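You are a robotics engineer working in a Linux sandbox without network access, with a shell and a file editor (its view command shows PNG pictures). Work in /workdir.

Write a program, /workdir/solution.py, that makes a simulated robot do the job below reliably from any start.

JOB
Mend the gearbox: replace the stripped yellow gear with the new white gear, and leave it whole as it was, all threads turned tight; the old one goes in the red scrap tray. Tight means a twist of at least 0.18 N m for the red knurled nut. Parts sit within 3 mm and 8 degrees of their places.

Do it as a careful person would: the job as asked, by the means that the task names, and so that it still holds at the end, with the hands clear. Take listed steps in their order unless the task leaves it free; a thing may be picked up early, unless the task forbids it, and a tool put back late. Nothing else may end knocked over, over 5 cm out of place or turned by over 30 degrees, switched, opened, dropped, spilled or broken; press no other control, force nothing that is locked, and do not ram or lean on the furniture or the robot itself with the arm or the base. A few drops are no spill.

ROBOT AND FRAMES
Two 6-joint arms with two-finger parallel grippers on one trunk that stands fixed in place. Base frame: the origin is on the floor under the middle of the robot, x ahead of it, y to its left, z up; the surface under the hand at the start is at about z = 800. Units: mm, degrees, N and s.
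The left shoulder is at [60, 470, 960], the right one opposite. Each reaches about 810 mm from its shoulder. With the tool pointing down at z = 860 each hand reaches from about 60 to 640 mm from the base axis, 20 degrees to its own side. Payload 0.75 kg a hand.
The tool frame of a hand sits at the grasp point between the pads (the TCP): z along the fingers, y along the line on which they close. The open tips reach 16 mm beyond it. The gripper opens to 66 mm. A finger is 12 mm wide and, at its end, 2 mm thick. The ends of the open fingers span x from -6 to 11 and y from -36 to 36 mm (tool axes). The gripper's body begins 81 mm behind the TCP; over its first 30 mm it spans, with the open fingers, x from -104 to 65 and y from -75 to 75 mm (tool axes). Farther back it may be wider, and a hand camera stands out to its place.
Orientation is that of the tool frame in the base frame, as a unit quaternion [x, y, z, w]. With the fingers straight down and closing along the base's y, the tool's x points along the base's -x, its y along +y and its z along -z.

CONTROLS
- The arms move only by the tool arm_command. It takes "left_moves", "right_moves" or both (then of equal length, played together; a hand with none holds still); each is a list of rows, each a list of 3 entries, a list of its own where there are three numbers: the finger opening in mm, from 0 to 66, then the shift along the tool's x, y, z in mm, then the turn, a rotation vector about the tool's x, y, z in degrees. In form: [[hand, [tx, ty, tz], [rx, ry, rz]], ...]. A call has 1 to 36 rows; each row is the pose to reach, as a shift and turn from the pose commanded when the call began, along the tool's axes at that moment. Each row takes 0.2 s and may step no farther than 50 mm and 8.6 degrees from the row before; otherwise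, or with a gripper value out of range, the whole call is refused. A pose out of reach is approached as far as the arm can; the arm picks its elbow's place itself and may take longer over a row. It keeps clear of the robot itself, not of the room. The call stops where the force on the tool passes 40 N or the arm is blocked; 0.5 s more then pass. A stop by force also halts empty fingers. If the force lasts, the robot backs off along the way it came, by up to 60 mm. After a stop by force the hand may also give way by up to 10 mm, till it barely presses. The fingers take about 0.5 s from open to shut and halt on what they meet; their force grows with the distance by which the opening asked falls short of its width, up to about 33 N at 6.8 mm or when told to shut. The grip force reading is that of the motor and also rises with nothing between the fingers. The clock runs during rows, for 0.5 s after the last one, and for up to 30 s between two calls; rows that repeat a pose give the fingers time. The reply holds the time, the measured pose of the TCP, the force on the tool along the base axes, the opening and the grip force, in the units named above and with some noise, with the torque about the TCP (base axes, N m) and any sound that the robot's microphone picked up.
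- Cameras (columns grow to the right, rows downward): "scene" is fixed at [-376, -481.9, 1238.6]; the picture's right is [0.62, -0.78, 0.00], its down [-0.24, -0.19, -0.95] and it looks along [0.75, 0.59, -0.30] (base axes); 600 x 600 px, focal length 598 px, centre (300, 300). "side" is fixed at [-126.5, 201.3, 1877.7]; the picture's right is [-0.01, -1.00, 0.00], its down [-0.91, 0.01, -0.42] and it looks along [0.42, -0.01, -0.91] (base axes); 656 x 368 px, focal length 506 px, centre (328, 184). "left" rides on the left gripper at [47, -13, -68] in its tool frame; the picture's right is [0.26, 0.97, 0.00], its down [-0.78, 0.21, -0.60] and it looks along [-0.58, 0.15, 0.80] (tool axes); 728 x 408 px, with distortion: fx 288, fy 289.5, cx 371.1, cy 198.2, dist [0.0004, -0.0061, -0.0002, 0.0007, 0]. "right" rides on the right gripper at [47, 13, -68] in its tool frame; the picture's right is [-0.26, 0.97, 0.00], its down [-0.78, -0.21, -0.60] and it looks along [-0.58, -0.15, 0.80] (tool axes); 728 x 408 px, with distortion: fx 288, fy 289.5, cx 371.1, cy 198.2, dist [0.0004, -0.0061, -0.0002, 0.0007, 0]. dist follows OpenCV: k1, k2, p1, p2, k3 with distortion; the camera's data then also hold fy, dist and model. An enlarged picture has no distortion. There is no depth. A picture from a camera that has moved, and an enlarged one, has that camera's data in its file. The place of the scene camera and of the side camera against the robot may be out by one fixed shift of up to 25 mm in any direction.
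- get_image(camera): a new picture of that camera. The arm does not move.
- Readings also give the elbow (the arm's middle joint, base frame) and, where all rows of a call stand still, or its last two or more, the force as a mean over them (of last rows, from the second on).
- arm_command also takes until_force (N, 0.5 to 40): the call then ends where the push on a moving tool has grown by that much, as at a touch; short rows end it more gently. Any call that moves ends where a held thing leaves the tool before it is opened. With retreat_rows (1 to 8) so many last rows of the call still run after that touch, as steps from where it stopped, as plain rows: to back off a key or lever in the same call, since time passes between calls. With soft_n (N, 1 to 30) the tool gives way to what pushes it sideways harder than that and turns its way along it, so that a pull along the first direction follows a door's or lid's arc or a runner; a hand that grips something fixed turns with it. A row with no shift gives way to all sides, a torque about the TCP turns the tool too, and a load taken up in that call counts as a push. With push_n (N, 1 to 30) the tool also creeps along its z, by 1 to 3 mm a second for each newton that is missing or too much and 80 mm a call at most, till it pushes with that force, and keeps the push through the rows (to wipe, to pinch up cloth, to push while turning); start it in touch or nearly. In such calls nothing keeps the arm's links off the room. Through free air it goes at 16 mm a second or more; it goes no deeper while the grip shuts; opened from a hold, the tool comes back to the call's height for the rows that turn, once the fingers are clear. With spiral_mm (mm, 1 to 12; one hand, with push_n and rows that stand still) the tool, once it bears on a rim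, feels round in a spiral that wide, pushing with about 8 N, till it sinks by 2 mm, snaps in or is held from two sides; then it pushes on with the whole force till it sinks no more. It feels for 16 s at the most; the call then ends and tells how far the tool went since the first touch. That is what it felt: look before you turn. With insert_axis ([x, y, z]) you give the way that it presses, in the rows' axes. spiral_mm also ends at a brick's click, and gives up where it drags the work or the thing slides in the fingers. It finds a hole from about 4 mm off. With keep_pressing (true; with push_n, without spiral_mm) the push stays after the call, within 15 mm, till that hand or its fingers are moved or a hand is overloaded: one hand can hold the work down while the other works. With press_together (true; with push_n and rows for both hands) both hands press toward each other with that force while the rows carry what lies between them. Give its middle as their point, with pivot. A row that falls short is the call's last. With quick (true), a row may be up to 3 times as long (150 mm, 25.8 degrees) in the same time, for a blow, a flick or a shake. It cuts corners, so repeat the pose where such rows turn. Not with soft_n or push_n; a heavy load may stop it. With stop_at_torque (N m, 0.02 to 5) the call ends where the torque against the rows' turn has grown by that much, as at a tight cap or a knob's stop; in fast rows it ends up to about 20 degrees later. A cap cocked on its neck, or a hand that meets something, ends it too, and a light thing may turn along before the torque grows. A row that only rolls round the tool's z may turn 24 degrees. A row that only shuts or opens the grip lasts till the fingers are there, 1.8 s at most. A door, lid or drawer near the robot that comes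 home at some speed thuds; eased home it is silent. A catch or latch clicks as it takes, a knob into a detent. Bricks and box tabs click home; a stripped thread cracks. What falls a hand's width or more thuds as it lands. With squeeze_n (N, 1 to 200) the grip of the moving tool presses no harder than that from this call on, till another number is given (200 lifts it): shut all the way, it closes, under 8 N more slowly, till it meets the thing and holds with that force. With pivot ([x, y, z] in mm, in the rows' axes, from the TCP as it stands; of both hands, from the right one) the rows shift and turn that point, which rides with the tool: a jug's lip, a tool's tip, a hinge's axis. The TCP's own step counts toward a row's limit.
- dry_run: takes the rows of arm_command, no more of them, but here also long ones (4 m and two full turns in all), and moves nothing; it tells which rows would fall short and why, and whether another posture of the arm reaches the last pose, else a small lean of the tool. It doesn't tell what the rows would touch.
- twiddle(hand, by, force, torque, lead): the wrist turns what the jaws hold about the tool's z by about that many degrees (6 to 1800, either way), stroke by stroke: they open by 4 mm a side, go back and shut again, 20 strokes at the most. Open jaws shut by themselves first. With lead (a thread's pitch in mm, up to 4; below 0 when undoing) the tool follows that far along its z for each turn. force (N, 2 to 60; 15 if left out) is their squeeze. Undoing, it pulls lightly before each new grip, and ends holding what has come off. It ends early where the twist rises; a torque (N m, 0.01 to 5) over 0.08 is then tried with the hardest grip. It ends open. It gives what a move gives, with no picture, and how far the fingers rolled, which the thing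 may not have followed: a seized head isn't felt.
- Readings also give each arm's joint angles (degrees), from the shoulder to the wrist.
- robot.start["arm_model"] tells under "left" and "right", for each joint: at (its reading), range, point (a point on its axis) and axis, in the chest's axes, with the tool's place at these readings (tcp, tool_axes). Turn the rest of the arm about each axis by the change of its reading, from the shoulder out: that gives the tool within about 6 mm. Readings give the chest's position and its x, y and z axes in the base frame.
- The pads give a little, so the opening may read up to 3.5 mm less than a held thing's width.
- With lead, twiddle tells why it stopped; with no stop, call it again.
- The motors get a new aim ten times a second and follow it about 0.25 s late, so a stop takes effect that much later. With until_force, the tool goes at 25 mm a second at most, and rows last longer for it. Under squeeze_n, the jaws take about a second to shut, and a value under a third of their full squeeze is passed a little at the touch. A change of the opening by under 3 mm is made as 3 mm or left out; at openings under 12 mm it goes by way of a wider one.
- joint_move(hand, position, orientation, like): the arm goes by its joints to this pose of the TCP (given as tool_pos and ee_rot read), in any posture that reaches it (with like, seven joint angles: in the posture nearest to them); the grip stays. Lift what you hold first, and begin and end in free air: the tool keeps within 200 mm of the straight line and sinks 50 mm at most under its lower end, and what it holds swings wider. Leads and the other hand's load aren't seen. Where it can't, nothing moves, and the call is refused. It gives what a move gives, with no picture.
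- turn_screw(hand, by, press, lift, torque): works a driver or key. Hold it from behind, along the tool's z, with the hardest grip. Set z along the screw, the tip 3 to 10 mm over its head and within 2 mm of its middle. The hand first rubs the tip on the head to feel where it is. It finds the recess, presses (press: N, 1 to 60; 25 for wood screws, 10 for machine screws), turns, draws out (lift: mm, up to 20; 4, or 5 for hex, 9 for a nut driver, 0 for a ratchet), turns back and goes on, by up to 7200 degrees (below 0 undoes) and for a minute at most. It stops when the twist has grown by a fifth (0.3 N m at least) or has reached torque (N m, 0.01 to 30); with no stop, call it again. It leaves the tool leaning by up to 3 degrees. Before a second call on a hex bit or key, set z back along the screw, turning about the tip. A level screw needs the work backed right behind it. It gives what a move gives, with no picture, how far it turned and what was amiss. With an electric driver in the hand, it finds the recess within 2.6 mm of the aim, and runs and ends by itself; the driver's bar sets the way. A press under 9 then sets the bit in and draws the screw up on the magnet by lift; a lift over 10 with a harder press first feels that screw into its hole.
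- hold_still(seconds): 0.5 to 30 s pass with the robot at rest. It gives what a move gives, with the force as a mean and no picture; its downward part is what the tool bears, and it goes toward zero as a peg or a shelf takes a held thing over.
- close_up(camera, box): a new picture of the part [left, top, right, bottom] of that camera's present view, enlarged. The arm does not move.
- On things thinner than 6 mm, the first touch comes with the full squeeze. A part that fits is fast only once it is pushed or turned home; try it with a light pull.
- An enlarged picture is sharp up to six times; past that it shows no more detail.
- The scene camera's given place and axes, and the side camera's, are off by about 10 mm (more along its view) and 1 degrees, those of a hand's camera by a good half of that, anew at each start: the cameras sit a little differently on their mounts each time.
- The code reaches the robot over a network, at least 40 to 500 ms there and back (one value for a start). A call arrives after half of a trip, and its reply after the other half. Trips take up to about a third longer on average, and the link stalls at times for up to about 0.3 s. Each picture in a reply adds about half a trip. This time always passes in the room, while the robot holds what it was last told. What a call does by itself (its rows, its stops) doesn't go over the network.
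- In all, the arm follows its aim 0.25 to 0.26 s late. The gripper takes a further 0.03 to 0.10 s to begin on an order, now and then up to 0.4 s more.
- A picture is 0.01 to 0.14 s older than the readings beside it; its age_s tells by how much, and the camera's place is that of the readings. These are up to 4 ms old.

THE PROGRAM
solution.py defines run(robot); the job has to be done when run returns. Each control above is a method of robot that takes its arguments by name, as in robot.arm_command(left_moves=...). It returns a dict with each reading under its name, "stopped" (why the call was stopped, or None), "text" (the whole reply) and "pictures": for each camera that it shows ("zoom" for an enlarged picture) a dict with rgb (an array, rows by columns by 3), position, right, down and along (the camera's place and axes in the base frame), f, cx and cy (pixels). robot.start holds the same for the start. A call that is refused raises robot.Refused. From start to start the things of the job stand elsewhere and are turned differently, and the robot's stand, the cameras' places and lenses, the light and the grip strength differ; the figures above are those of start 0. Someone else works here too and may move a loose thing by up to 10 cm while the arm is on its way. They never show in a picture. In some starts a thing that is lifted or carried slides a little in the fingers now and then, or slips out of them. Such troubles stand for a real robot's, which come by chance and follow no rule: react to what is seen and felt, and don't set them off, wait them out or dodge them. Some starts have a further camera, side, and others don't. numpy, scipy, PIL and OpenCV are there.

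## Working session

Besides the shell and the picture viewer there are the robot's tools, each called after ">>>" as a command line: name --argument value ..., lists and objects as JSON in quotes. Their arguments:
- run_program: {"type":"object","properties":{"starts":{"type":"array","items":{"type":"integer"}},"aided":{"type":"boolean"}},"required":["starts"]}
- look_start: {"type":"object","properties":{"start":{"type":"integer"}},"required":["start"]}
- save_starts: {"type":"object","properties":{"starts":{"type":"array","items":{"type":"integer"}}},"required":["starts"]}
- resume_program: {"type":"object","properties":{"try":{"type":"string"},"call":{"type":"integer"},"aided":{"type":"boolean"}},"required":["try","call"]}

Start 0 reads:
t: 0.0
left_tool_pos: [331.4, 123.2, 1031.6]
left_ee_rot: [0.003, 1.0, 0.008, -0.006]
left_wrist_force: [0.5, 0.4, -0.4]
left_moment: [0.06, 0.02, -0.02]
left_grip_width: 66.0
left_gripper_force: 0.1
left_joint angles: [52.0, 17.0, 0.0, 72.7, 0.0, 91.5, 51.6]
left_elbow: [149.0, 356.0, 1229.9]
right_tool_pos: [315.1, -160.9, 1055.0]
right_ee_rot: [-0.002, 1.0, -0.007, -0.006]
right_wrist_force: [-0.3, 0.4, -0.5]
right_moment: [0.0, 0.01, 0.01]
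right_grip_width: 66.0
right_gripper_force: 0.0
right_joint angles: [50.5, 8.8, 0.0, 79.7, 0.1, 92.6, 50.2]
right_elbow: [127.2, -389.0, 1247.0]
chest position: [-0.2, 0.1, 960.0]
chest axes: [[1.0, -0.0002, 0.0], [0.0002, 1.0, 0.0], [0.0, 0.0, 1.0]]
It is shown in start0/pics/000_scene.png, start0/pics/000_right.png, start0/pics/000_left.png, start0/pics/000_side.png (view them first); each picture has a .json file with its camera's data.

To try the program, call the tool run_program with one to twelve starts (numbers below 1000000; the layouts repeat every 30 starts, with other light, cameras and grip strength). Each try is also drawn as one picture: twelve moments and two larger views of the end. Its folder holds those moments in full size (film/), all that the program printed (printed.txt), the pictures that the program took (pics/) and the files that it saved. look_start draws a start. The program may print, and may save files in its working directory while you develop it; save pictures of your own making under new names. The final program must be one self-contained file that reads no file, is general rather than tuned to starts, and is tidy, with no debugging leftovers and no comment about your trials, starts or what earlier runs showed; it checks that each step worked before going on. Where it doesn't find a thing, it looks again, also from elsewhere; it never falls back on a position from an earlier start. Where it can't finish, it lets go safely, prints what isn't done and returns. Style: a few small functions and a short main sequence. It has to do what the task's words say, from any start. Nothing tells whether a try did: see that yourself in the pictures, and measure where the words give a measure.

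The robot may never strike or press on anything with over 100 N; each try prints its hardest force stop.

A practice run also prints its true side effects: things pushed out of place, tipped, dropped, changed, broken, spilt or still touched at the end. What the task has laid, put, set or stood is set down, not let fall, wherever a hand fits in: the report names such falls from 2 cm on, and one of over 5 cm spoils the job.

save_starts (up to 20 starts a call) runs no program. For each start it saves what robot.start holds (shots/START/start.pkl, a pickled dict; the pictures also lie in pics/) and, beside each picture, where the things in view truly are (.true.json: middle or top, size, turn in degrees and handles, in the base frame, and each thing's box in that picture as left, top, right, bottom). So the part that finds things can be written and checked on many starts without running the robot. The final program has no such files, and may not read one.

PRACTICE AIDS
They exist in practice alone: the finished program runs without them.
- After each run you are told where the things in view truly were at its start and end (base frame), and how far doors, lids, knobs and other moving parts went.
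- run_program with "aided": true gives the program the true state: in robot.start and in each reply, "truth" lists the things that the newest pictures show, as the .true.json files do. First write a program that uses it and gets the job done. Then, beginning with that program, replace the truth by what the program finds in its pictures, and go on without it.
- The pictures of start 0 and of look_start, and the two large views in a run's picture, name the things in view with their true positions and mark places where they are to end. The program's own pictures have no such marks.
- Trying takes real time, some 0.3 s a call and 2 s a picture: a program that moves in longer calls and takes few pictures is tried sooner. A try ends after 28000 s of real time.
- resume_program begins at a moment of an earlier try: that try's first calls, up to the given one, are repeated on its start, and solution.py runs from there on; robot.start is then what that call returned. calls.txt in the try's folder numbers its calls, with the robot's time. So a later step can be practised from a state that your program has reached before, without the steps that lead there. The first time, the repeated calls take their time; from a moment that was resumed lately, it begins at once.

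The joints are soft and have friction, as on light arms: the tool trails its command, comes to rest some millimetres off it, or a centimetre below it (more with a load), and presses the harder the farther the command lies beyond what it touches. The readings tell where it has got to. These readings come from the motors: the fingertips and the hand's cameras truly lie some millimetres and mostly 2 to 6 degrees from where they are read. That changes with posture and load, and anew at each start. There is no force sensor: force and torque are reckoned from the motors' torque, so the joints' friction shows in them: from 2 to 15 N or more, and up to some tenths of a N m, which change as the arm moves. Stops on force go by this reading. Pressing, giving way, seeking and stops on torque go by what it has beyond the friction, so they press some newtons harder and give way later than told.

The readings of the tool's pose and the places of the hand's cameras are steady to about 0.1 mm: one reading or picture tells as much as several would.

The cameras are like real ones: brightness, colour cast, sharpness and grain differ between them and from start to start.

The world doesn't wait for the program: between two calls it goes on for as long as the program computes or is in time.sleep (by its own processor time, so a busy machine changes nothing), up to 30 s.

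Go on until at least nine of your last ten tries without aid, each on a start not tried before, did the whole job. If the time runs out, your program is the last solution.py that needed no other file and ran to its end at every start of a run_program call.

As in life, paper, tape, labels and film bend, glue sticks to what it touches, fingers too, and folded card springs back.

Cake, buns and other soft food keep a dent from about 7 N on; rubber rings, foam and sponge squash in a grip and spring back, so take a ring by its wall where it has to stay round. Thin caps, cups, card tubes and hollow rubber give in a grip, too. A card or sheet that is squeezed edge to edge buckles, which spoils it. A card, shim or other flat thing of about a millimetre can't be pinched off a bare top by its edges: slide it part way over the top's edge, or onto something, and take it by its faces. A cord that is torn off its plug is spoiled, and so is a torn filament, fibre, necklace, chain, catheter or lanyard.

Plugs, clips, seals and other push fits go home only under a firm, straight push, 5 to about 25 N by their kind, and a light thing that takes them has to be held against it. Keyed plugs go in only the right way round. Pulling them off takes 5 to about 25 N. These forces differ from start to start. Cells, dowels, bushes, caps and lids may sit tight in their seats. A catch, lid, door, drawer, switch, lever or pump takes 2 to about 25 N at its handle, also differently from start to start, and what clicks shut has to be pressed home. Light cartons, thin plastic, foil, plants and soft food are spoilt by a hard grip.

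```bash
cd /workdir; ls -laR . | head -50; cat start0/pics/*.json; nproc; free -g; python3 -c "import numpy, scipy, cv2, PIL; print(numpy.__version__, scipy.__version__, cv2.__version__, PIL.__version__)"; python3 --version; pip list 2>/dev/null
```

```text
.:
total 16
drwxr-xr-x  4 agent agent 4096 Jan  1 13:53 .
drwxr-xr-x 22 root  root  4096 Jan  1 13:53 ..
drwxr-xr-x  2 agent agent 4096 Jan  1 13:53 pics
drwxr-xr-x  3 agent agent 4096 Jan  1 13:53 start0

./pics:
total 8
drwxr-xr-x 2 agent agent 4096 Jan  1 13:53 .
drwxr-xr-x 4 agent agent 4096 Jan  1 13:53 ..

./start0:
total 12
drwxr-xr-x 3 agent agent 4096 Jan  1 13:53 .
drwxr-xr-x 4 agent agent 4096 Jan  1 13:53 ..
drwxr-xr-x 2 agent agent 4096 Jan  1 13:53 pics

./start0/pics:
total 1780
drwxr-xr-x 2 agent agent   4096 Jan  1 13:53 .
drwxr-xr-x 3 agent agent   4096 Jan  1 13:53 ..
-rw-r--r-- 1 agent agent    275 Jan  1  1970 000_left.json
-rw-r--r-- 1 agent agent 408317 Jan  1  1970 000_left.png
-rw-r--r-- 1 agent agent    278 Jan  1  1970 000_right.json
-rw-r--r-- 1 agent agent 376986 Jan  1  1970 000_right.png
-rw-r--r-- 1 agent agent    196 Jan  1  1970 000_scene.json
-rw-r--r-- 1 agent agent 611904 Jan  1  1970 000_scene.png
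-rw-r--r-- 1 agent agent    197 Jan  1  1970 000_side.json
-rw-r--r-- 1 agent agent 390673 Jan  1  1970 000_side.png
{"position": [284.5, 110.2, 1098.8], "right": [-0.2517, 0.9676, 0.0203], "down": [0.7853, 0.1919, 0.5887], "along": [0.5656, 0.1642, -0.8081], "f": 288.0, "cx": 371.1, "cy": 198.2, "fy": 289.5, "dist": [0.0004, -0.0061, -0.0002, 0.0007, 0], "model": "radial", "age_s": 0.025}{"position": [268.3, -147.2, 1124.6], "right": [0.2516, 0.9677, -0.0161], "down": [0.7852, -0.1943, 0.5878], "along": [0.5658, -0.1605, -0.8087], "f": 288.0, "cx": 371.1, "cy": 198.2, "fy": 289.5, "dist": [0.0004, -0.0061, -0.0002, 0.0007, 0], "model": "radial", "age_s": 0.026}{"position": [-376.0, -481.9, 1238.6], "right": [0.6233, -0.782, 0.0], "down": [-0.2362, -0.1883, -0.9533], "along": [0.7454, 0.5942, -0.302], "f": 598.3, "cx": 300.0, "cy": 300.0, "age_s": 0.086}{"position": [-126.5, 201.3, 1877.7], "right": [-0.015, -0.9999, 0.0], "down": [-0.9063, 0.0136, -0.4225], "along": [0.4224, -0.0063, -0.9064], "f": 505.5, "cx": 328.0, "cy": 184.0, "age_s": 0.105}2
               total        used        free      shared  buff/cache   available
Mem:               3           0           3           0           0           3
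Swap:              0           0           0
2.3.5 1.16.1 4.12.0 12.3.0
Python 3.13.15
```

View /workdir/start0/pics/000_scene.png

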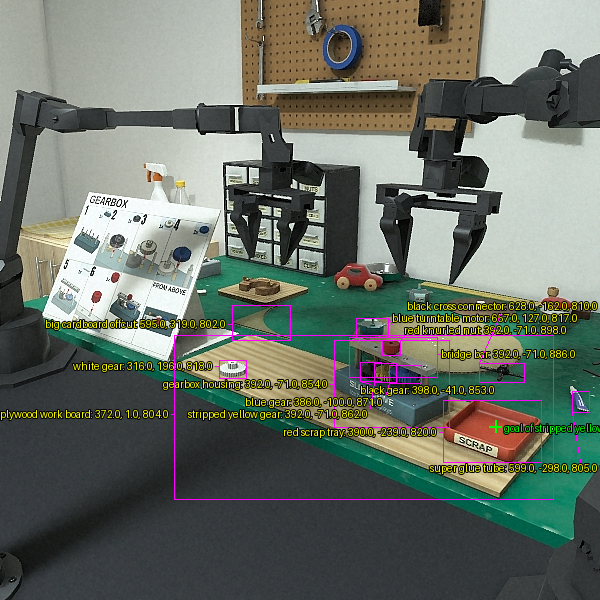

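View /workdir/start0/pics/000_right.png

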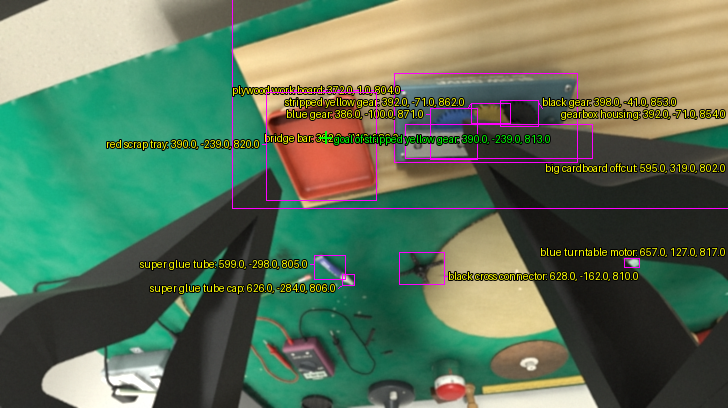

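View /workdir/start0/pics/000_left.png

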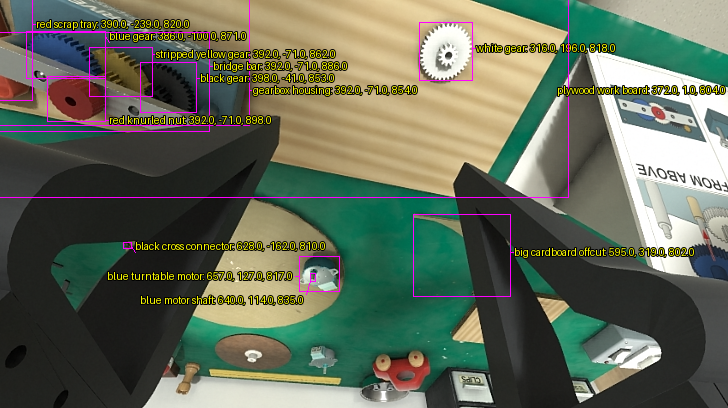

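View /workdir/start0/pics/000_side.png

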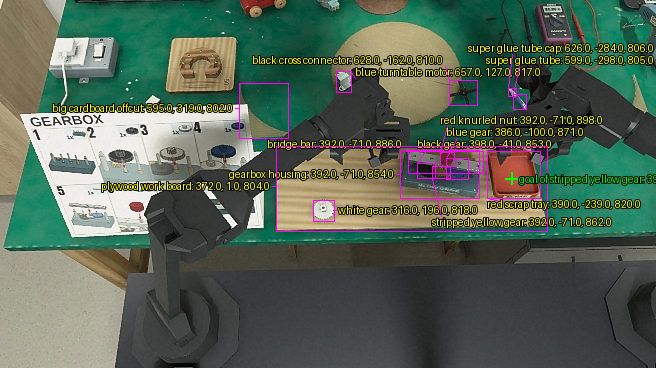

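>>> save_starts --starts '[0,1,2,3,4,5,6,7,8,9,10,11,12,13,14,15,16,17,18,19]'

```text
shots/0: start.pkl, pics/000_scene.true.json, pics/000_right.true.json, pics/000_left.true.json, pics/000_side.true.json
shots/1: start.pkl, pics/000_scene.true.json, pics/000_right.true.json, pics/000_left.true.json, pics/000_side.true.json
shots/2: start.pkl, pics/000_scene.true.json, pics/000_right.true.json, pics/000_left.true.json, pics/000_side.true.json
shots/3: start.pkl, pics/000_scene.true.json, pics/000_right.true.json, pics/000_left.true.json, pics/000_side.true.json
shots/4: start.pkl, pics/000_scene.true.json, pics/000_right.true.json, pics/000_left.true.json, pics/000_side.true.json
shots/5: start.pkl, pics/000_scene.true.json, pics/000_right.true.json, pics/000_left.true.json, pics/000_side.true.json
shots/6: start.pkl, pics/000_scene.true.json, pics/000_right.true.json, pics/000_left.true.json, pics/000_side.true.json
shots/7: start.pkl, pics/000_scene.true.json, pics/000_right.true.json, pics/000_left.true.json, pics/000_side.true.json
shots/8: start.pkl, pics/000_scene.true.json, pics/000_right.true.json, pics/000_left.true.json, pics/000_side.true.json
shots/9: start.pkl, pics/000_scene.true.json, pics/000_right.true.json, pics/000_left.true.json, pics/000_side.true.json
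shots/10: start.pkl, pics/000_scene.true.json, pics/000_right.true.json, pics/000_left.true.json, pics/000_side.true.json
shots/11: start.pkl, pics/000_scene.true.json, pics/000_right.true.json, pics/000_left.true.json, pics/000_side.true.json
shots/12: start.pkl, pics/000_scene.true.json, pics/000_right.true.json, pics/000_left.true.json, pics/000_side.true.json
shots/13: start.pkl, pics/000_scene.true.json, pics/000_right.true.json, pics/000_left.true.json, pics/000_side.true.json
shots/14: start.pkl, pics/000_scene.true.json, pics/000_right.true.json, pics/000_left.true.json, pics/000_side.true.json
shots/15: start.pkl, pics/000_scene.true.json, pics/000_right.true.json, pics/000_left.true.json, pics/000_side.true.json
shots/16: start.pkl, pics/000_scene.true.json, pics/000_right.true.json, pics/000_left.true.json, pics/000_side.true.json
shots/17: start.pkl, pics/000_scene.true.json, pics/000_right.true.json, pics/000_left.true.json, pics/000_side.true.json
shots/18: start.pkl, pics/000_scene.true.json, pics/000_right.true.json, pics/000_left.true.json, pics/000_side.true.json
shots/19: start.pkl, pics/000_scene.true.json, pics/000_right.true.json, pics/000_left.true.json, pics/000_side.true.json
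```

```bash
cd /workdir; ls -R shots/0; cat shots/0/pics/000_scene.true.json; echo; python3 -c "
import pickle
d=pickle.load(open('shots/0/start.pkl','rb'))
for k,v in d.items():
    if k=='pictures':
        for c,p in v.items(): print(c,{a:(b if a!='rgb' else b.shape) for a,b in p.items()})
    else: print(k,':',v)
"
```

```text
shots/0:
pics
start.pkl

shots/0/pics:
000_left.json
000_left.png
000_left.true.json
000_right.json
000_right.png
000_right.true.json
000_scene.json
000_scene.png
000_scene.true.json
000_side.json
000_side.png
000_side.true.json
{"time_s": 0.0, "things": [{"name": "gearbox housing", "centre": [392.0, -71.0, 854.0], "size": [170.0, 80.0, 90.0], "yaw": -102.0, "tilt": 0, "foot_top_z": [809.0, 899.0], "box": [334, 340, 449, 427]}, {"name": "black gear", "centre": [398.0, -41.0, 853.0], "size": [45.0, 45.0, 18.0], "yaw": -102.0, "tilt": 0, "foot_top_z": [844.0, 862.0], "box": [360, 362, 381, 381]}, {"name": "white gear", "centre": [316.0, 196.0, 818.0], "size": [45.0, 45.0, 18.0], "yaw": 83.0, "tilt": 0, "foot_top_z": [809.0, 827.0], "box": [219, 360, 246, 378]}, {"name": "blue gear", "centre": [386.0, -100.0, 871.0], "size": [45.0, 45.0, 18.0], "yaw": -102.0, "tilt": 0, "foot_top_z": [862.0, 880.0], "box": [389, 365, 421, 383]}, {"name": "bridge bar", "centre": [392.0, -71.0, 886.0], "size": [158.0, 22.0, 9.0], "yaw": -102.0, "tilt": 0, "foot_top_z": [881.0, 890.0], "box": [349, 337, 437, 377]}, {"name": "red knurled nut", "centre": [392.0, -71.0, 898.0], "size": [27.0, 27.0, 16.0], "yaw": -102.0, "tilt": 0, "foot_top_z": [890.0, 906.0], "box": [382, 340, 400, 355]}, {"name": "stripped yellow gear", "centre": [392.0, -71.0, 862.0], "size": [45.0, 45.0, 18.0], "yaw": -102.0, "tilt": 0, "foot_top_z": [853.0, 871.0], "box": [374, 363, 396, 382]}, {"name":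 "scrap", "top": [390.0, -239.0, 813.0], "size": [94.0, 104.0], "yaw": -90.0}, {"name": "plywood work board", "centre": [372.0, 1.0, 804.0], "size": [600.0, 200.0, 9.0], "yaw": -90.0, "tilt": 0, "foot_top_z": [800.0, 809.0], "box": [174, 335, 553, 499]}, {"name": "red scrap tray", "centre": [390.0, -239.0, 820.0], "size": [100.0, 110.0, 22.0], "yaw": -90.0, "tilt": 0, "foot_top_z": [809.0, 831.0], "box": [443, 400, 541, 462]}, {"name": "blue motor shaft", "centre": [640.0, 114.0, 835.0], "moves": "turns", "axis": [0.01, 0.0, 1.0], "pivot": [640.0, 114.0, 825.0], "now": 0.0, "shut_open": [0.0, 360.0]}, {"name": "blue turntable motor", "centre": [657.0, 127.0, 817.0], "size": [65.0, 66.0, 25.0], "yaw": 38.0, "tilt": 1, "foot_top_z": [804.0, 829.0], "box": [356, 318, 388, 337]}, {"name": "big cardboard offcut", "centre": [595.0, 319.0, 802.0], "size": [160.0, 160.0, 4.0], "yaw": -88.0, "tilt": 0, "foot_top_z": [800.0, 804.0], "box": [232, 305, 290, 340]}, {"name": "super glue tube", "centre": [599.0, -298.0, 805.0], "size": [17.0, 11.0, 76.0], "yaw": 118.0, "tilt": 89, "foot_top_z": [798.0, 813.0], "box": [572, 391, 589, 412]}, {"name": "black cross connector", "centre": [628.0, -162.0, 810.0], "size": [77.0, 77.0, 14.0], "yaw": -74.0, "tilt": 175, "foot_top_z": [798.0, 821.0], "box": [479, 363, 524, 382]}, {"name": "super glue tube cap", "centre": [626.0, -284.0, 806.0], "size": [10.0, 9.0, 24.0], "yaw": 118.0, "tilt": 89, "foot_top_z": [801.0, 811.0]}]}
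stopped : None
text : t: 0.0
left_tool_pos: [331.4, 123.2, 1031.6]
left_ee_rot: [0.003, 1.0, 0.008, -0.006]
left_wrist_force: [0.5, 0.4, -0.4]
left_moment: [0.06, 0.02, -0.02]
left_grip_width: 66.0
left_gripper_force: 0.1
left_joint angles: [52.0, 17.0, 0.0, 72.7, 0.0, 91.5, 51.6]
left_elbow: [149.0, 356.0, 1229.9]
right_tool_pos: [315.1, -160.9, 1055.0]
right_ee_rot: [-0.002, 1.0, -0.007, -0.006]
right_wrist_force: [-0.3, 0.4, -0.5]
right_moment: [0.0, 0.01, 0.01]
right_grip_width: 66.0
right_gripper_force: 0.0
right_joint angles: [50.5, 8.8, 0.0, 79.7, 0.1, 92.6, 50.2]
right_elbow: [127.2, -389.0, 1247.0]
chest position: [-0.2, 0.1, 960.0]
chest axes: [[1.0, -0.0002, 0.0], [0.0002, 1.0, 0.0], [0.0, 0.0, 1.0]]
t : 0.0
left_tool_pos : [331.4, 123.2, 1031.6]
left_ee_rot : [0.003, 1.0, 0.008, -0.006]
left_wrist_force : [0.5, 0.4, -0.4]
left_moment : [0.06, 0.02, -0.02]
left_grip_width : 66.0
left_gripper_force : 0.1
left_joint angles : [52.0, 17.0, 0.0, 72.7, 0.0, 91.5, 51.6]
left_elbow : [149.0, 356.0, 1229.9]
right_tool_pos : [315.1, -160.9, 1055.0]
right_ee_rot : [-0.002, 1.0, -0.007, -0.006]
right_wrist_force : [-0.3, 0.4, -0.5]
right_moment : [0.0, 0.01, 0.01]
right_grip_width : 66.0
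right_gripper_force : 0.0
right_joint angles : [50.5, 8.8, 0.0, 79.7, 0.1, 92.6, 50.2]
right_elbow : [127.2, -389.0, 1247.0]
chest position : [-0.2, 0.1, 960.0]
chest axes : [[1.0, -0.0002, 0.0], [0.0002, 1.0, 0.0], [0.0, 0.0, 1.0]]
scene {'position': array([-376. , -481.9, 1238.6]), 'right': array([ 0.6233, -0.782 ,  0.    ]), 'down': array([-0.2362, -0.1883, -0.9533]), 'along': array([ 0.7454,  0.5942, -0.302 ]), 'f': 598.3, 'cx': 300.0, 'cy': 300.0, 'age_s': 0.086, 'rgb': (600, 600, 3)}
right {'position': array([ 268.3, -147.2, 1124.6]), 'right': array([ 0.2516,  0.9677, -0.0161]), 'down': array([ 0.7852, -0.1943,  0.5878]), 'along': array([ 0.5658, -0.1605, -0.8087]), 'f': 288.0, 'cx': 371.1, 'cy': 198.2, 'fy': 289.5, 'dist': array([ 0.0004, -0.0061, -0.0002,  0.0007,  0.    ]), 'model': 'radial', 'age_s': 0.026, 'rgb': (408, 728, 3)}
left {'position': array([ 284.5,  110.2, 1098.8]), 'right': array([-0.2517,  0.9676,  0.0203]), 'down': array([0.7853, 0.1919, 0.5887]), 'along': array([ 0.5656,  0.1642, -0.8081]), 'f': 288.0, 'cx': 371.1, 'cy': 198.2, 'fy': 289.5, 'dist': array([ 0.0004, -0.0061, -0.0002,  0.0007,  0.    ]), 'model': 'radial', 'age_s': 0.025, 'rgb': (408, 728, 3)}
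side {'position': array([-126.5,  201.3, 1877.7]), 'right': array([-0.015 , -0.9999,  0.    ]), 'down': array([-0.9063,  0.0136, -0.4225]), 'along': array([ 0.4224, -0.0063, -0.9064]), 'f': 505.5, 'cx': 328.0, 'cy': 184.0, 'age_s': 0.105, 'rgb': (368, 656, 3)}
arm_model : {'left': {'at': [51.95, 16.97, 0.01, 72.71, 0.03, 91.54, 51.63], 'range': [[-175.0, 175.0], [-104.0, 70.0], [0.0, 0.0], [2.0, 178.0], [-175.0, 175.0], [-105.0, 126.0], [-175.0, 175.0]], 'point': [[60.0, 470.0, -48.1], [60.0, 470.0, 0.0], [60.0, 470.0, 0.0], [149.1, 356.2, 269.6], [272.3, 198.7, 270.7], [334.0, 119.9, 271.3], [332.5, 121.7, 166.5]], 'axis': [[0.0, 0.0, -1.0], [0.7875, 0.6163, 0.0], [0.0, 0.0, 0.0], [0.7875, 0.6163, 0.0], [-0.6163, 0.7875, -0.0056], [0.7875, 0.6163, -0.0006], [0.0136, -0.0165, 0.9998]], 'slides': [False, False, False, False, False, False, False], 'tcp': [331.3, 123.2, 71.6], 'tool_axes': [[-0.9999, 0.0048, 0.0129], [0.005, 0.9999, 0.0164], [-0.0128, 0.0164, -0.9998]]}, 'right': {'at': [50.45, 8.82, 0.0, 79.73, 0.1, 92.57, 50.18], 'range': [[-175.0, 175.0], [-104.0, 70.0], [0.0, 0.0], [2.0, 178.0], [-175.0, 175.0], [-105.0, 126.0], [-175.0, 175.0]], 'point': [[60.0, -470.0, -48.0], [60.0, -470.0, 0.0], [60.0, -470.0, 0.0], [126.7, -389.2, 287.3], [254.0, -235.0, 292.4], [317.7, -157.9, 294.9], [316.3, -159.4, 190.2]], 'axis': [[0.0, 0.0, 1.0], [-0.7711, 0.6367, 0.0], [0.0, 0.0, 0.0], [-0.7711, 0.6367, 0.0], [0.6365, 0.7708, 0.0254], [-0.7711, 0.6367, 0.0017], [-0.0136, -0.0139, -0.9998]], 'slides': [False, False, False, False, False, False, False], 'tcp': [315.1, -160.7, 95.2], 'tool_axes': [[-0.9999, -0.0039, 0.0129], [-0.0041, 0.9999, -0.0138], [-0.0128, -0.0139, -0.9998]]}}
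```

>>> save_starts --starts '[20,21,22,23,24,25,26,27,28,29]'

```text
shots/20: start.pkl, pics/000_scene.true.json, pics/000_right.true.json, pics/000_left.true.json, pics/000_side.true.json
shots/21: start.pkl, pics/000_scene.true.json, pics/000_right.true.json, pics/000_left.true.json, pics/000_side.true.json
shots/22: start.pkl, pics/000_scene.true.json, pics/000_right.true.json, pics/000_left.true.json, pics/000_side.true.json
shots/23: start.pkl, pics/000_scene.true.json, pics/000_right.true.json, pics/000_left.true.json, pics/000_side.true.json
shots/24: start.pkl, pics/000_scene.true.json, pics/000_right.true.json, pics/000_left.true.json, pics/000_side.true.json
shots/25: start.pkl, pics/000_scene.true.json, pics/000_right.true.json, pics/000_left.true.json, pics/000_side.true.json
shots/26: start.pkl, pics/000_scene.true.json, pics/000_right.true.json, pics/000_left.true.json, pics/000_side.true.json
shots/27: start.pkl, pics/000_scene.true.json, pics/000_right.true.json, pics/000_left.true.json, pics/000_side.true.json
shots/28: start.pkl, pics/000_scene.true.json, pics/000_right.true.json, pics/000_left.true.json, pics/000_side.true.json
shots/29: start.pkl, pics/000_scene.true.json, pics/000_right.true.json, pics/000_left.true.json, pics/000_side.true.json
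```

```bash
cd /workdir; python3 -c "
import pickle,json,glob,numpy as np
for s in range(30):
    d=pickle.load(open(f'shots/{s}/start.pkl','rb'))
    T={}
    for f in glob.glob(f'shots/{s}/pics/*.true.json'):
        for t in json.load(open(f))['things']: T[t['name']]=t
    def g(n):
        t=T.get(n)
        return None if t is None else (t['centre'],t['yaw'])
    print(s,list(d['pictures']), 'L',d['left_tool_pos'],'R',d['right_tool_pos'], d['chest position'], d['arm_model']['left']['point'][1])
    print('    ',' '.join(f'{n.split()[-2][:3]+n.split()[-1][:4]}:{g(n)}' for n in ['gearbox housing','white gear','red scrap tray','plywood work board']))
    print('    ',' '.join(f'{n.split()[-2][:3]+n.split()[-1][:4]}:{g(n)}' for n in ['black gear','stripped yellow gear','blue gear','bridge bar','red knurled nut']))
    print('    ',[T[n]['size'] for n in ['gearbox housing','white gear','red scrap tray','bridge bar','red knurled nut'] if n in T])
"
```

```text
0 ['scene', 'right', 'left', 'side'] L [331.4, 123.2, 1031.6] R [315.1, -160.9, 1055.0] [-0.2, 0.1, 960.0] [60.0, 470.0, 0.0]
     geahous:([392.0, -71.0, 854.0], -102.0) whigear:([316.0, 196.0, 818.0], 83.0) scrtray:([390.0, -239.0, 820.0], -90.0) worboar:([372.0, 1.0, 804.0], -90.0)
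     blagear:([398.0, -41.0, 853.0], -102.0) yelgear:([392.0, -71.0, 862.0], -102.0) blugear:([386.0, -100.0, 871.0], -102.0) bribar:([392.0, -71.0, 886.0], -102.0) knunut:([392.0, -71.0, 898.0], -102.0)
     [[170.0, 80.0, 90.0], [45.0, 45.0, 18.0], [100.0, 110.0, 22.0], [158.0, 22.0, 9.0], [27.0, 27.0, 16.0]]
1 ['scene', 'right', 'left', 'side'] L [295.3, 196.7, 1128.0] R [276.3, -82.2, 1059.7] [0.0, -0.0, 959.9] [60.0, 470.0, 0.0]
     geahous:([398.0, 47.0, 854.0], -85.0) whigear:([433.0, 236.0, 818.0], 9.0) scrtray:([403.0, -142.0, 820.0], -91.0) worboar:([387.0, 99.0, 804.0], -91.0)
     blagear:([395.0, 77.0, 853.0], -85.0) yelgear:([398.0, 47.0, 862.0], -85.0) blugear:([401.0, 17.0, 871.0], -85.0) bribar:([398.0, 47.0, 886.0], -85.0) knunut:([398.0, 47.0, 898.0], -85.0)
     [[170.0, 80.0, 90.0], [45.0, 45.0, 18.0], [100.0, 110.0, 22.0], [158.0, 22.0, 9.0], [27.0, 27.0, 16.0]]
2 ['scene', 'right', 'left', 'side'] L [349.3, 44.6, 1030.0] R [294.6, -196.2, 1101.4] [-0.1, -0.0, 960.1] [60.0, 470.0, 0.0]
     geahous:([361.0, -99.0, 854.0], -82.0) whigear:([309.0, 131.0, 818.0], 42.0) scrtray:([359.0, -337.0, 820.0], -88.0) worboar:([330.0, -97.0, 804.0], -88.0)
     blagear:([357.0, -70.0, 853.0], -82.0) yelgear:([361.0, -99.0, 862.0], -82.0) blugear:([365.0, -129.0, 871.0], -82.0) bribar:([361.0, -99.0, 886.0], -82.0) knunut:([361.0, -99.0, 898.0], -82.0)
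     [[170.0, 80.0, 90.0], [45.0, 45.0, 18.0], [100.0, 110.0, 22.0], [158.0, 22.0, 9.0], [27.0, 27.0, 16.0]]
3 ['scene', 'right', 'left', 'side'] L [302.9, 183.5, 1092.9] R [270.5, -100.4, 1055.3] [0.0, 0.1, 959.9] [60.0, 470.0, 0.0]
     geahous:([393.0, 42.0, 854.0], -64.0) whigear:([317.0, 246.0, 818.0], -169.0) scrtray:([398.0, -180.0, 820.0], -91.0) worboar:([382.0, 61.0, 804.0], -91.0)
     blagear:([381.0, 70.0, 853.0], -64.0) yelgear:([393.0, 42.0, 862.0], -64.0) blugear:([406.0, 15.0, 871.0], -64.0) bribar:([393.0, 42.0, 886.0], -64.0) knunut:([393.0, 42.0, 898.0], -64.0)
     [[170.0, 80.0, 90.0], [45.0, 45.0, 18.0], [100.0, 110.0, 22.0], [158.0, 22.0, 9.0], [27.0, 27.0, 16.0]]
4 ['scene', 'right', 'left', 'side'] L [347.5, 61.8, 1030.3] R [315.6, -274.8, 1099.6] [0.0, -0.0, 960.0] [60.0, 470.0, 0.0]
     geahous:([465.0, -139.0, 854.0], -91.0) whigear:([432.0, 29.0, 818.0], -15.0) scrtray:([452.0, -357.0, 820.0], -88.0) worboar:([426.0, -118.0, 804.0], -88.0)
     blagear:([466.0, -109.0, 853.0], -91.0) yelgear:([465.0, -139.0, 862.0], -91.0) blugear:([465.0, -169.0, 871.0], -91.0) bribar:([465.0, -139.0, 886.0], -91.0) knunut:([465.0, -139.0, 898.0], -91.0)
     [[170.0, 80.0, 90.0], [45.0, 45.0, 18.0], [100.0, 110.0, 22.0], [158.0, 22.0, 9.0], [27.0, 27.0, 16.0]]
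5 ['scene', 'right', 'left', 'side'] L [320.0, 150.0, 1032.3] R [340.3, -89.7, 1030.5] [0.1, 0.1, 959.9] [60.0, 470.0, 0.0]
     geahous:([321.0, 26.0, 854.0], -73.0) whigear:([316.0, 211.0, 818.0], -4.0) scrtray:([359.0, -189.0, 820.0], -90.0) worboar:([339.0, 51.0, 804.0], -90.0)
     blagear:([312.0, 55.0, 853.0], -73.0) yelgear:([321.0, 26.0, 862.0], -73.0) blugear:([330.0, -2.0, 871.0], -73.0) bribar:([321.0, 26.0, 886.0], -73.0) knunut:([321.0, 26.0, 898.0], -73.0)
     [[170.0, 80.0, 90.0], [45.0, 45.0, 18.0], [100.0, 110.0, 22.0], [158.0, 22.0, 9.0], [27.0, 27.0, 16.0]]
6 ['scene', 'right', 'left', 'side'] L [298.6, 469.0, 1068.1] R [318.9, -345.6, 1074.8] [-0.0, 0.1, 960.0] [60.0, 470.0, 0.0]
     geahous:([307.0, -191.0, 854.0], -77.0) whigear:([299.0, 76.0, 818.0], 95.0) scrtray:([343.0, -350.0, 820.0], -92.0) worboar:([331.0, -110.0, 804.0], -92.0)
     blagear:([301.0, -161.0, 853.0], -77.0) yelgear:([307.0, -191.0, 862.0], -77.0) blugear:([314.0, -220.0, 871.0], -77.0) bribar:([307.0, -191.0, 886.0], -77.0) knunut:([307.0, -191.0, 898.0], -77.0)
     [[170.0, 80.0, 90.0], [45.0, 45.0, 18.0], [100.0, 110.0, 22.0], [158.0, 22.0, 9.0], [27.0, 27.0, 16.0]]
7 ['scene', 'right', 'left', 'side'] L [274.4, 91.3, 1084.5] R [266.8, -112.2, 1097.6] [-0.0, -0.2, 960.1] [60.0, 470.0, 0.0]
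     geahous:([333.0, -7.0, 854.0], -101.0) whigear:([252.0, 159.0, 818.0], -112.0) scrtray:([339.0, -186.0, 820.0], -90.0) worboar:([320.0, 54.0, 804.0], -90.0)
     blagear:([339.0, 23.0, 853.0], -101.0) yelgear:([333.0, -7.0, 862.0], -101.0) blugear:([328.0, -36.0, 871.0], -101.0) bribar:([333.0, -7.0, 886.0], -101.0) knunut:([333.0, -7.0, 898.0], -101.0)
     [[170.0, 80.0, 90.0], [45.0, 45.0, 18.0], [100.0, 110.0, 22.0], [158.0, 22.0, 9.0], [27.0, 27.0, 16.0]]
8 ['scene', 'right', 'left', 'side'] L [332.1, 122.6, 1031.7] R [308.9, -171.3, 1095.2] [-0.1, 0.1, 960.2] [60.0, 470.0, 0.0]
     geahous:([341.0, -28.0, 854.0], -93.0) whigear:([352.0, 131.0, 818.0], -37.0) scrtray:([404.0, -271.0, 820.0], -88.0) worboar:([376.0, -31.0, 804.0], -88.0)
     blagear:([342.0, 2.0, 853.0], -93.0) yelgear:([341.0, -28.0, 862.0], -93.0) blugear:([339.0, -58.0, 871.0], -93.0) bribar:([341.0, -28.0, 886.0], -93.0) knunut:([341.0, -28.0, 898.0], -93.0)
     [[170.0, 80.0, 90.0], [45.0, 45.0, 18.0], [100.0, 110.0, 22.0], [158.0, 22.0, 9.0], [27.0, 27.0, 16.0]]
9 ['scene', 'right', 'left', 'side'] L [268.1, 110.6, 1089.1] R [318.4, -152.8, 1032.5] [0.1, -0.1, 960.0] [60.0, 470.0, 0.0]
     geahous:([402.0, -45.0, 854.0], -90.0) whigear:([334.0, 140.0, 818.0], -152.0) scrtray:([405.0, -201.0, 820.0], -91.0) worboar:([389.0, 39.0, 804.0], -91.0)
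     blagear:([402.0, -15.0, 853.0], -90.0) yelgear:([402.0, -45.0, 862.0], -90.0) blugear:([402.0, -75.0, 871.0], -90.0) bribar:([402.0, -45.0, 886.0], -90.0) knunut:([402.0, -45.0, 898.0], -90.0)
     [[170.0, 80.0, 90.0], [45.0, 45.0, 18.0], [100.0, 110.0, 22.0], [158.0, 22.0, 9.0], [27.0, 27.0, 16.0]]
10 ['scene', 'right', 'left', 'side'] L [308.9, 173.7, 1115.3] R [270.5, -102.8, 1063.2] [-0.1, 0.1, 960.0] [60.0, 470.0, 0.0]
     geahous:([402.0, 65.0, 854.0], -103.0) whigear:([322.0, 257.0, 818.0], 33.0) scrtray:([404.0, -183.0, 820.0], -90.0) worboar:([383.0, 57.0, 804.0], -90.0)
     blagear:([409.0, 94.0, 853.0], -103.0) yelgear:([402.0, 65.0, 862.0], -103.0) blugear:([396.0, 36.0, 871.0], -103.0) bribar:([402.0, 65.0, 886.0], -103.0) knunut:([402.0, 65.0, 898.0], -103.0)
     [[170.0, 80.0, 90.0], [45.0, 45.0, 18.0], [100.0, 110.0, 22.0], [158.0, 22.0, 9.0], [27.0, 27.0, 16.0]]
11 ['scene', 'right', 'left', 'side'] L [274.6, 91.3, 1065.0] R [257.6, -132.5, 1108.2] [-0.0, -0.0, 960.1] [60.0, 470.0, 0.0]
     geahous:([393.0, -74.0, 854.0], -100.0) whigear:([369.0, 185.0, 818.0], 43.0) scrtray:([409.0, -261.0, 820.0], -90.0) worboar:([389.0, -21.0, 804.0], -90.0)
     blagear:([398.0, -45.0, 853.0], -100.0) yelgear:([393.0, -74.0, 862.0], -100.0) blugear:([388.0, -104.0, 871.0], -100.0) bribar:([393.0, -74.0, 886.0], -100.0) knunut:([393.0, -74.0, 898.0], -100.0)
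     [[170.0, 80.0, 90.0], [45.0, 45.0, 18.0], [100.0, 110.0, 22.0], [158.0, 22.0, 9.0], [27.0, 27.0, 16.0]]
12 ['scene', 'right', 'left', 'side'] L [281.5, 68.3, 1075.0] R [343.0, -239.1, 1088.9] [0.0, 0.2, 960.0] [60.0, 470.0, 0.0]
     geahous:([343.0, -57.0, 854.0], -106.0) whigear:([305.0, 145.0, 818.0], 18.0) scrtray:([339.0, -268.0, 820.0], -91.0) worboar:([323.0, -27.0, 804.0], -91.0)
     blagear:([351.0, -28.0, 853.0], -106.0) yelgear:([343.0, -57.0, 862.0], -106.0) blugear:([335.0, -86.0, 871.0], -106.0) bribar:([343.0, -57.0, 886.0], -106.0) knunut:([343.0, -57.0, 898.0], -106.0)
     [[170.0, 80.0, 90.0], [45.0, 45.0, 18.0], [100.0, 110.0, 22.0], [158.0, 22.0, 9.0], [27.0, 27.0, 16.0]]
13 ['scene', 'right', 'left', 'side'] L [272.5, 227.2, 1138.0] R [347.9, -49.4, 1030.3] [-0.0, -0.0, 959.9] [60.0, 470.0, 0.0]
     geahous:([372.0, 151.0, 854.0], -81.0) whigear:([275.0, 154.0, 818.0], -125.0) scrtray:([362.0, -80.0, 820.0], -89.0) worboar:([337.0, 159.0, 804.0], -89.0)
     blagear:([367.0, 181.0, 853.0], -81.0) yelgear:([372.0, 151.0, 862.0], -81.0) blugear:([377.0, 121.0, 871.0], -81.0) bribar:([372.0, 151.0, 886.0], -81.0) knunut:([372.0, 151.0, 898.0], -81.0)
     [[170.0, 80.0, 90.0], [45.0, 45.0, 18.0], [100.0, 110.0, 22.0], [158.0, 22.0, 9.0], [27.0, 27.0, 16.0]]
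14 ['scene', 'right', 'left', 'side'] L [286.3, 42.5, 1066.7] R [295.1, -195.7, 1114.9] [-0.1, 0.0, 960.0] [60.0, 470.0, 0.0]
     geahous:([324.0, -61.0, 854.0], -68.0) whigear:([380.0, 144.0, 818.0], -21.0) scrtray:([346.0, -234.0, 820.0], -92.0) worboar:([334.0, 6.0, 804.0], -92.0)
     blagear:([313.0, -33.0, 853.0], -68.0) yelgear:([324.0, -61.0, 862.0], -68.0) blugear:([335.0, -89.0, 871.0], -68.0) bribar:([324.0, -61.0, 886.0], -68.0) knunut:([324.0, -61.0, 898.0], -68.0)
     [[170.0, 80.0, 90.0], [45.0, 45.0, 18.0], [100.0, 110.0, 22.0], [158.0, 22.0, 9.0], [27.0, 27.0, 16.0]]
15 ['scene', 'right', 'left', 'side'] L [328.5, 259.6, 1114.7] R [344.1, -75.7, 1030.5] [0.1, -0.1, 960.0] [60.0, 470.0, 0.0]
     geahous:([336.0, 135.0, 854.0], -94.0) whigear:([434.0, 131.0, 818.0], 151.0) scrtray:([362.0, -100.0, 820.0], -90.0) worboar:([342.0, 140.0, 804.0], -90.0)
     blagear:([338.0, 165.0, 853.0], -94.0) yelgear:([336.0, 135.0, 862.0], -94.0) blugear:([334.0, 105.0, 871.0], -94.0) bribar:([336.0, 135.0, 886.0], -94.0) knunut:([336.0, 135.0, 898.0], -94.0)
     [[170.0, 80.0, 90.0], [45.0, 45.0, 18.0], [100.0, 110.0, 22.0], [158.0, 22.0, 9.0], [27.0, 27.0, 16.0]]
16 ['scene', 'right', 'left', 'side'] L [284.0, 56.3, 1052.3] R [299.9, -187.9, 1095.7] [-0.1, 0.3, 959.9] [60.0, 470.0, 0.0]
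     geahous:([391.0, -62.0, 854.0], -118.0) whigear:([343.0, 182.0, 818.0], 104.0) scrtray:([405.0, -240.0, 820.0], -90.0) worboar:([385.0, 0.0, 804.0], -90.0)
     blagear:([406.0, -35.0, 853.0], -118.0) yelgear:([391.0, -62.0, 862.0], -118.0) blugear:([377.0, -88.0, 871.0], -118.0) bribar:([391.0, -62.0, 886.0], -118.0) knunut:([391.0, -62.0, 898.0], -118.0)
     [[170.0, 80.0, 90.0], [45.0, 45.0, 18.0], [100.0, 110.0, 22.0], [158.0, 22.0, 9.0], [27.0, 27.0, 16.0]]
17 ['scene', 'right', 'left', 'side'] L [277.5, 83.6, 1057.5] R [313.5, -163.8, 1032.5] [0.3, -0.1, 960.0] [60.0, 470.0, 0.0]
     geahous:([366.0, -18.0, 854.0], -94.0) whigear:([316.0, 169.0, 818.0], -86.0) scrtray:([348.0, -258.0, 820.0], -92.0) worboar:([335.0, -18.0, 804.0], -92.0)
     blagear:([369.0, 12.0, 853.0], -94.0) yelgear:([366.0, -18.0, 862.0], -94.0) blugear:([364.0, -48.0, 871.0], -94.0) bribar:([366.0, -18.0, 886.0], -94.0) knunut:([366.0, -18.0, 898.0], -94.0)
     [[170.0, 80.0, 90.0], [45.0, 45.0, 18.0], [100.0, 110.0, 22.0], [158.0, 22.0, 9.0], [27.0, 27.0, 16.0]]
18 ['scene', 'right', 'left', 'side'] L [266.3, 115.1, 1074.6] R [337.2, -101.0, 1030.5] [-0.0, -0.2, 959.9] [60.0, 470.0, 0.0]
     geahous:([358.0, 38.0, 854.0], -84.0) whigear:([317.0, 235.0, 818.0], 147.0) scrtray:([409.0, -179.0, 820.0], -91.0) worboar:([391.0, 61.0, 804.0], -91.0)
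     blagear:([355.0, 68.0, 853.0], -84.0) yelgear:([358.0, 38.0, 862.0], -84.0) blugear:([361.0, 9.0, 871.0], -84.0) bribar:([358.0, 38.0, 886.0], -84.0) knunut:([358.0, 38.0, 898.0], -84.0)
     [[170.0, 80.0, 90.0], [45.0, 45.0, 18.0], [100.0, 110.0, 22.0], [158.0, 22.0, 9.0], [27.0, 27.0, 16.0]]
19 ['scene', 'right', 'left', 'side'] L [314.8, 162.2, 1071.9] R [327.3, -131.1, 1031.3] [0.1, -0.0, 960.1] [60.0, 470.0, 0.0]
     geahous:([364.0, 27.0, 854.0], -102.0) whigear:([422.0, 171.0, 818.0], -176.0) scrtray:([411.0, -185.0, 820.0], -89.0) worboar:([388.0, 54.0, 804.0], -89.0)
     blagear:([371.0, 56.0, 853.0], -102.0) yelgear:([364.0, 27.0, 862.0], -102.0) blugear:([358.0, -2.0, 871.0], -102.0) bribar:([364.0, 27.0, 886.0], -102.0) knunut:([364.0, 27.0, 898.0], -102.0)
     [[170.0, 80.0, 90.0], [45.0, 45.0, 18.0], [100.0, 110.0, 22.0], [158.0, 22.0, 9.0], [27.0, 27.0, 16.0]]
20 ['scene', 'right', 'left', 'side'] L [335.5, 111.7, 1031.4] R [321.4, -146.0, 1061.7] [-0.1, 0.0, 959.9] [60.0, 470.0, 0.0]
     geahous:([391.0, 4.0, 854.0], -95.0) whigear:([415.0, 146.0, 818.0], -98.0) scrtray:([404.0, -190.0, 820.0], -89.0) worboar:([380.0, 49.0, 804.0], -89.0)
     blagear:([394.0, 33.0, 853.0], -95.0) yelgear:([391.0, 4.0, 862.0], -95.0) blugear:([389.0, -26.0, 871.0], -95.0) bribar:([391.0, 4.0, 886.0], -95.0) knunut:([391.0, 4.0, 898.0], -95.0)
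     [[170.0, 80.0, 90.0], [45.0, 45.0, 18.0], [100.0, 110.0, 22.0], [158.0, 22.0, 9.0], [27.0, 27.0, 16.0]]
21 ['scene', 'right', 'left', 'side'] L [352.3, 23.2, 1029.8] R [316.1, -274.6, 1128.5] [0.3, -0.0, 960.0] [60.0, 470.0, 0.0]
     geahous:([357.0, -149.0, 854.0], -75.0) whigear:([331.0, 35.0, 818.0], 46.0) scrtray:([353.0, -329.0, 820.0], -90.0) worboar:([335.0, -89.0, 804.0], -90.0)
     blagear:([349.0, -120.0, 853.0], -75.0) yelgear:([357.0, -149.0, 862.0], -75.0) blugear:([365.0, -178.0, 871.0], -75.0) bribar:([357.0, -149.0, 886.0], -75.0) knunut:([357.0, -149.0, 898.0], -75.0)
     [[170.0, 80.0, 90.0], [45.0, 45.0, 18.0], [100.0, 110.0, 22.0], [158.0, 22.0, 9.0], [27.0, 27.0, 16.0]]
22 ['scene', 'right', 'left', 'side'] L [339.7, 96.8, 1031.1] R [315.4, -160.1, 1032.0] [-0.0, 0.1, 959.9] [60.0, 470.0, 0.0]
     geahous:([343.0, -88.0, 854.0], -78.0) whigear:([302.0, 179.0, 818.0], -39.0) scrtray:([469.0, -94.0, 820.0], 91.0) worboar:([374.0, -29.0, 804.0], -89.0)
     blagear:([337.0, -59.0, 853.0], -78.0) yelgear:([343.0, -88.0, 862.0], -78.0) blugear:([349.0, -117.0, 871.0], -78.0) bribar:([343.0, -88.0, 886.0], -78.0) knunut:([343.0, -88.0, 898.0], -78.0)
     [[170.0, 80.0, 90.0], [45.0, 45.0, 18.0], [100.0, 110.0, 22.0], [158.0, 22.0, 9.0], [27.0, 27.0, 16.0]]
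23 ['scene', 'right', 'left', 'side'] L [288.2, 206.4, 1136.0] R [336.3, -106.4, 1031.1] [-0.1, 0.0, 960.0] [60.0, 470.0, 0.0]
     geahous:([342.0, 62.0, 854.0], -96.0) whigear:([249.0, 270.0, 818.0], 1.0) scrtray:([345.0, -157.0, 820.0], -89.0) worboar:([321.0, 83.0, 804.0], -89.0)
     blagear:([345.0, 92.0, 853.0], -96.0) yelgear:([342.0, 62.0, 862.0], -96.0) blugear:([339.0, 33.0, 871.0], -96.0) bribar:([342.0, 62.0, 886.0], -96.0) knunut:([342.0, 62.0, 898.0], -96.0)
     [[170.0, 80.0, 90.0], [45.0, 45.0, 18.0], [100.0, 110.0, 22.0], [158.0, 22.0, 9.0], [27.0, 27.0, 16.0]]
24 ['scene', 'right', 'left', 'side'] L [276.2, 86.8, 1058.2] R [327.9, -260.5, 1124.8] [-0.0, 0.1, 959.9] [60.0, 470.0, 0.0]
     geahous:([390.0, -93.0, 854.0], -90.0) whigear:([416.0, 199.0, 818.0], -178.0) scrtray:([442.0, -245.0, 820.0], -91.0) worboar:([428.0, -4.0, 804.0], -91.0)
     blagear:([390.0, -63.0, 853.0], -90.0) yelgear:([390.0, -93.0, 862.0], -90.0) blugear:([390.0, -123.0, 871.0], -90.0) bribar:([390.0, -93.0, 886.0], -90.0) knunut:([390.0, -93.0, 898.0], -90.0)
     [[170.0, 80.0, 90.0], [45.0, 45.0, 18.0], [100.0, 110.0, 22.0], [158.0, 22.0, 9.0], [27.0, 27.0, 16.0]]
25 ['scene', 'right', 'left', 'side'] L [329.8, 128.3, 1053.1] R [326.3, -133.6, 1031.9] [-0.1, -0.0, 959.9] [60.0, 470.0, 0.0]
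     geahous:([367.0, -2.0, 854.0], -108.0) whigear:([380.0, 232.0, 818.0], -86.0) scrtray:([411.0, -230.0, 820.0], -88.0) worboar:([384.0, 9.0, 804.0], -88.0)
     blagear:([377.0, 27.0, 853.0], -108.0) yelgear:([367.0, -2.0, 862.0], -108.0) blugear:([358.0, -30.0, 871.0], -108.0) bribar:([367.0, -2.0, 886.0], -108.0) knunut:([367.0, -2.0, 898.0], -108.0)
     [[170.0, 80.0, 90.0], [45.0, 45.0, 18.0], [100.0, 110.0, 22.0], [158.0, 22.0, 9.0], [27.0, 27.0, 16.0]]
26 ['scene', 'right', 'left', 'side'] L [324.0, 141.8, 1031.4] R [343.0, -81.1, 1031.1] [0.1, 0.1, 959.9] [60.0, 470.0, 0.0]
     geahous:([361.0, 52.0, 854.0], -88.0) whigear:([347.0, 204.0, 818.0], -152.0) scrtray:([348.0, -194.0, 820.0], -89.0) worboar:([324.0, 46.0, 804.0], -89.0)
     blagear:([359.0, 82.0, 853.0], -88.0) yelgear:([361.0, 52.0, 862.0], -88.0) blugear:([362.0, 22.0, 871.0], -88.0) bribar:([361.0, 52.0, 886.0], -88.0) knunut:([361.0, 52.0, 898.0], -88.0)
     [[170.0, 80.0, 90.0], [45.0, 45.0, 18.0], [100.0, 110.0, 22.0], [158.0, 22.0, 9.0], [27.0, 27.0, 16.0]]
27 ['scene', 'right', 'left', 'side'] L [333.8, 115.5, 1030.9] R [305.7, -178.7, 1113.4] [-0.0, -0.0, 960.0] [60.0, 470.0, 0.0]
     geahous:([366.0, -27.0, 854.0], -84.0) whigear:([472.0, -30.0, 818.0], -152.0) scrtray:([389.0, -248.0, 820.0], -93.0) worboar:([381.0, -8.0, 804.0], -93.0)
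     blagear:([362.0, 3.0, 853.0], -84.0) yelgear:([366.0, -27.0, 862.0], -84.0) blugear:([369.0, -56.0, 871.0], -84.0) bribar:([366.0, -27.0, 886.0], -84.0) knunut:([366.0, -27.0, 898.0], -84.0)
     [[170.0, 80.0, 90.0], [45.0, 45.0, 18.0], [100.0, 110.0, 22.0], [158.0, 22.0, 9.0], [27.0, 27.0, 16.0]]
28 ['scene', 'right', 'left', 'side'] L [271.4, 101.0, 1089.6] R [337.6, -101.7, 1031.2] [-0.0, 0.0, 959.9] [60.0, 470.0, 0.0]
     geahous:([315.0, 12.0, 854.0], -72.0) whigear:([254.0, 151.0, 818.0], -121.0) scrtray:([356.0, -156.0, 820.0], -89.0) worboar:([330.0, 83.0, 804.0], -89.0)
     blagear:([306.0, 40.0, 853.0], -72.0) yelgear:([315.0, 12.0, 862.0], -72.0) blugear:([325.0, -17.0, 871.0], -72.0) bribar:([315.0, 12.0, 886.0], -72.0) knunut:([315.0, 12.0, 898.0], -72.0)
     [[170.0, 80.0, 90.0], [45.0, 45.0, 18.0], [100.0, 110.0, 22.0], [158.0, 22.0, 9.0], [27.0, 27.0, 16.0]]
29 ['scene', 'right', 'left', 'side'] L [277.5, 84.4, 1052.5] R [375.8, -254.7, 1062.9] [-0.0, -0.1, 960.1] [60.0, 470.0, 0.0]
     geahous:([317.0, -34.0, 854.0], -92.0) whigear:([423.0, 11.0, 818.0], -89.0) scrtray:([358.0, -206.0, 820.0], -90.0) worboar:([338.0, 34.0, 804.0], -90.0)
     blagear:([319.0, -4.0, 853.0], -92.0) yelgear:([317.0, -34.0, 862.0], -92.0) blugear:([316.0, -64.0, 871.0], -92.0) bribar:([317.0, -34.0, 886.0], -92.0) knunut:([317.0, -34.0, 898.0], -92.0)
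     [[170.0, 80.0, 90.0], [45.0, 45.0, 18.0], [100.0, 110.0, 22.0], [158.0, 22.0, 9.0], [27.0, 27.0, 16.0]]
```

```bash
cd /workdir; mkdir -p view; python3 -c "
import cv2,numpy as np
ims=[cv2.imread(f'shots/{s}/pics/000_scene.png') for s in range(12)]
ims=[cv2.resize(i,(500,500)) for i in ims]
cv2.imwrite('view/scenes.png',np.vstack([np.hstack(ims[i*4:i*4+4]) for i in range(3)]))
"
```

```text
(no output)
```

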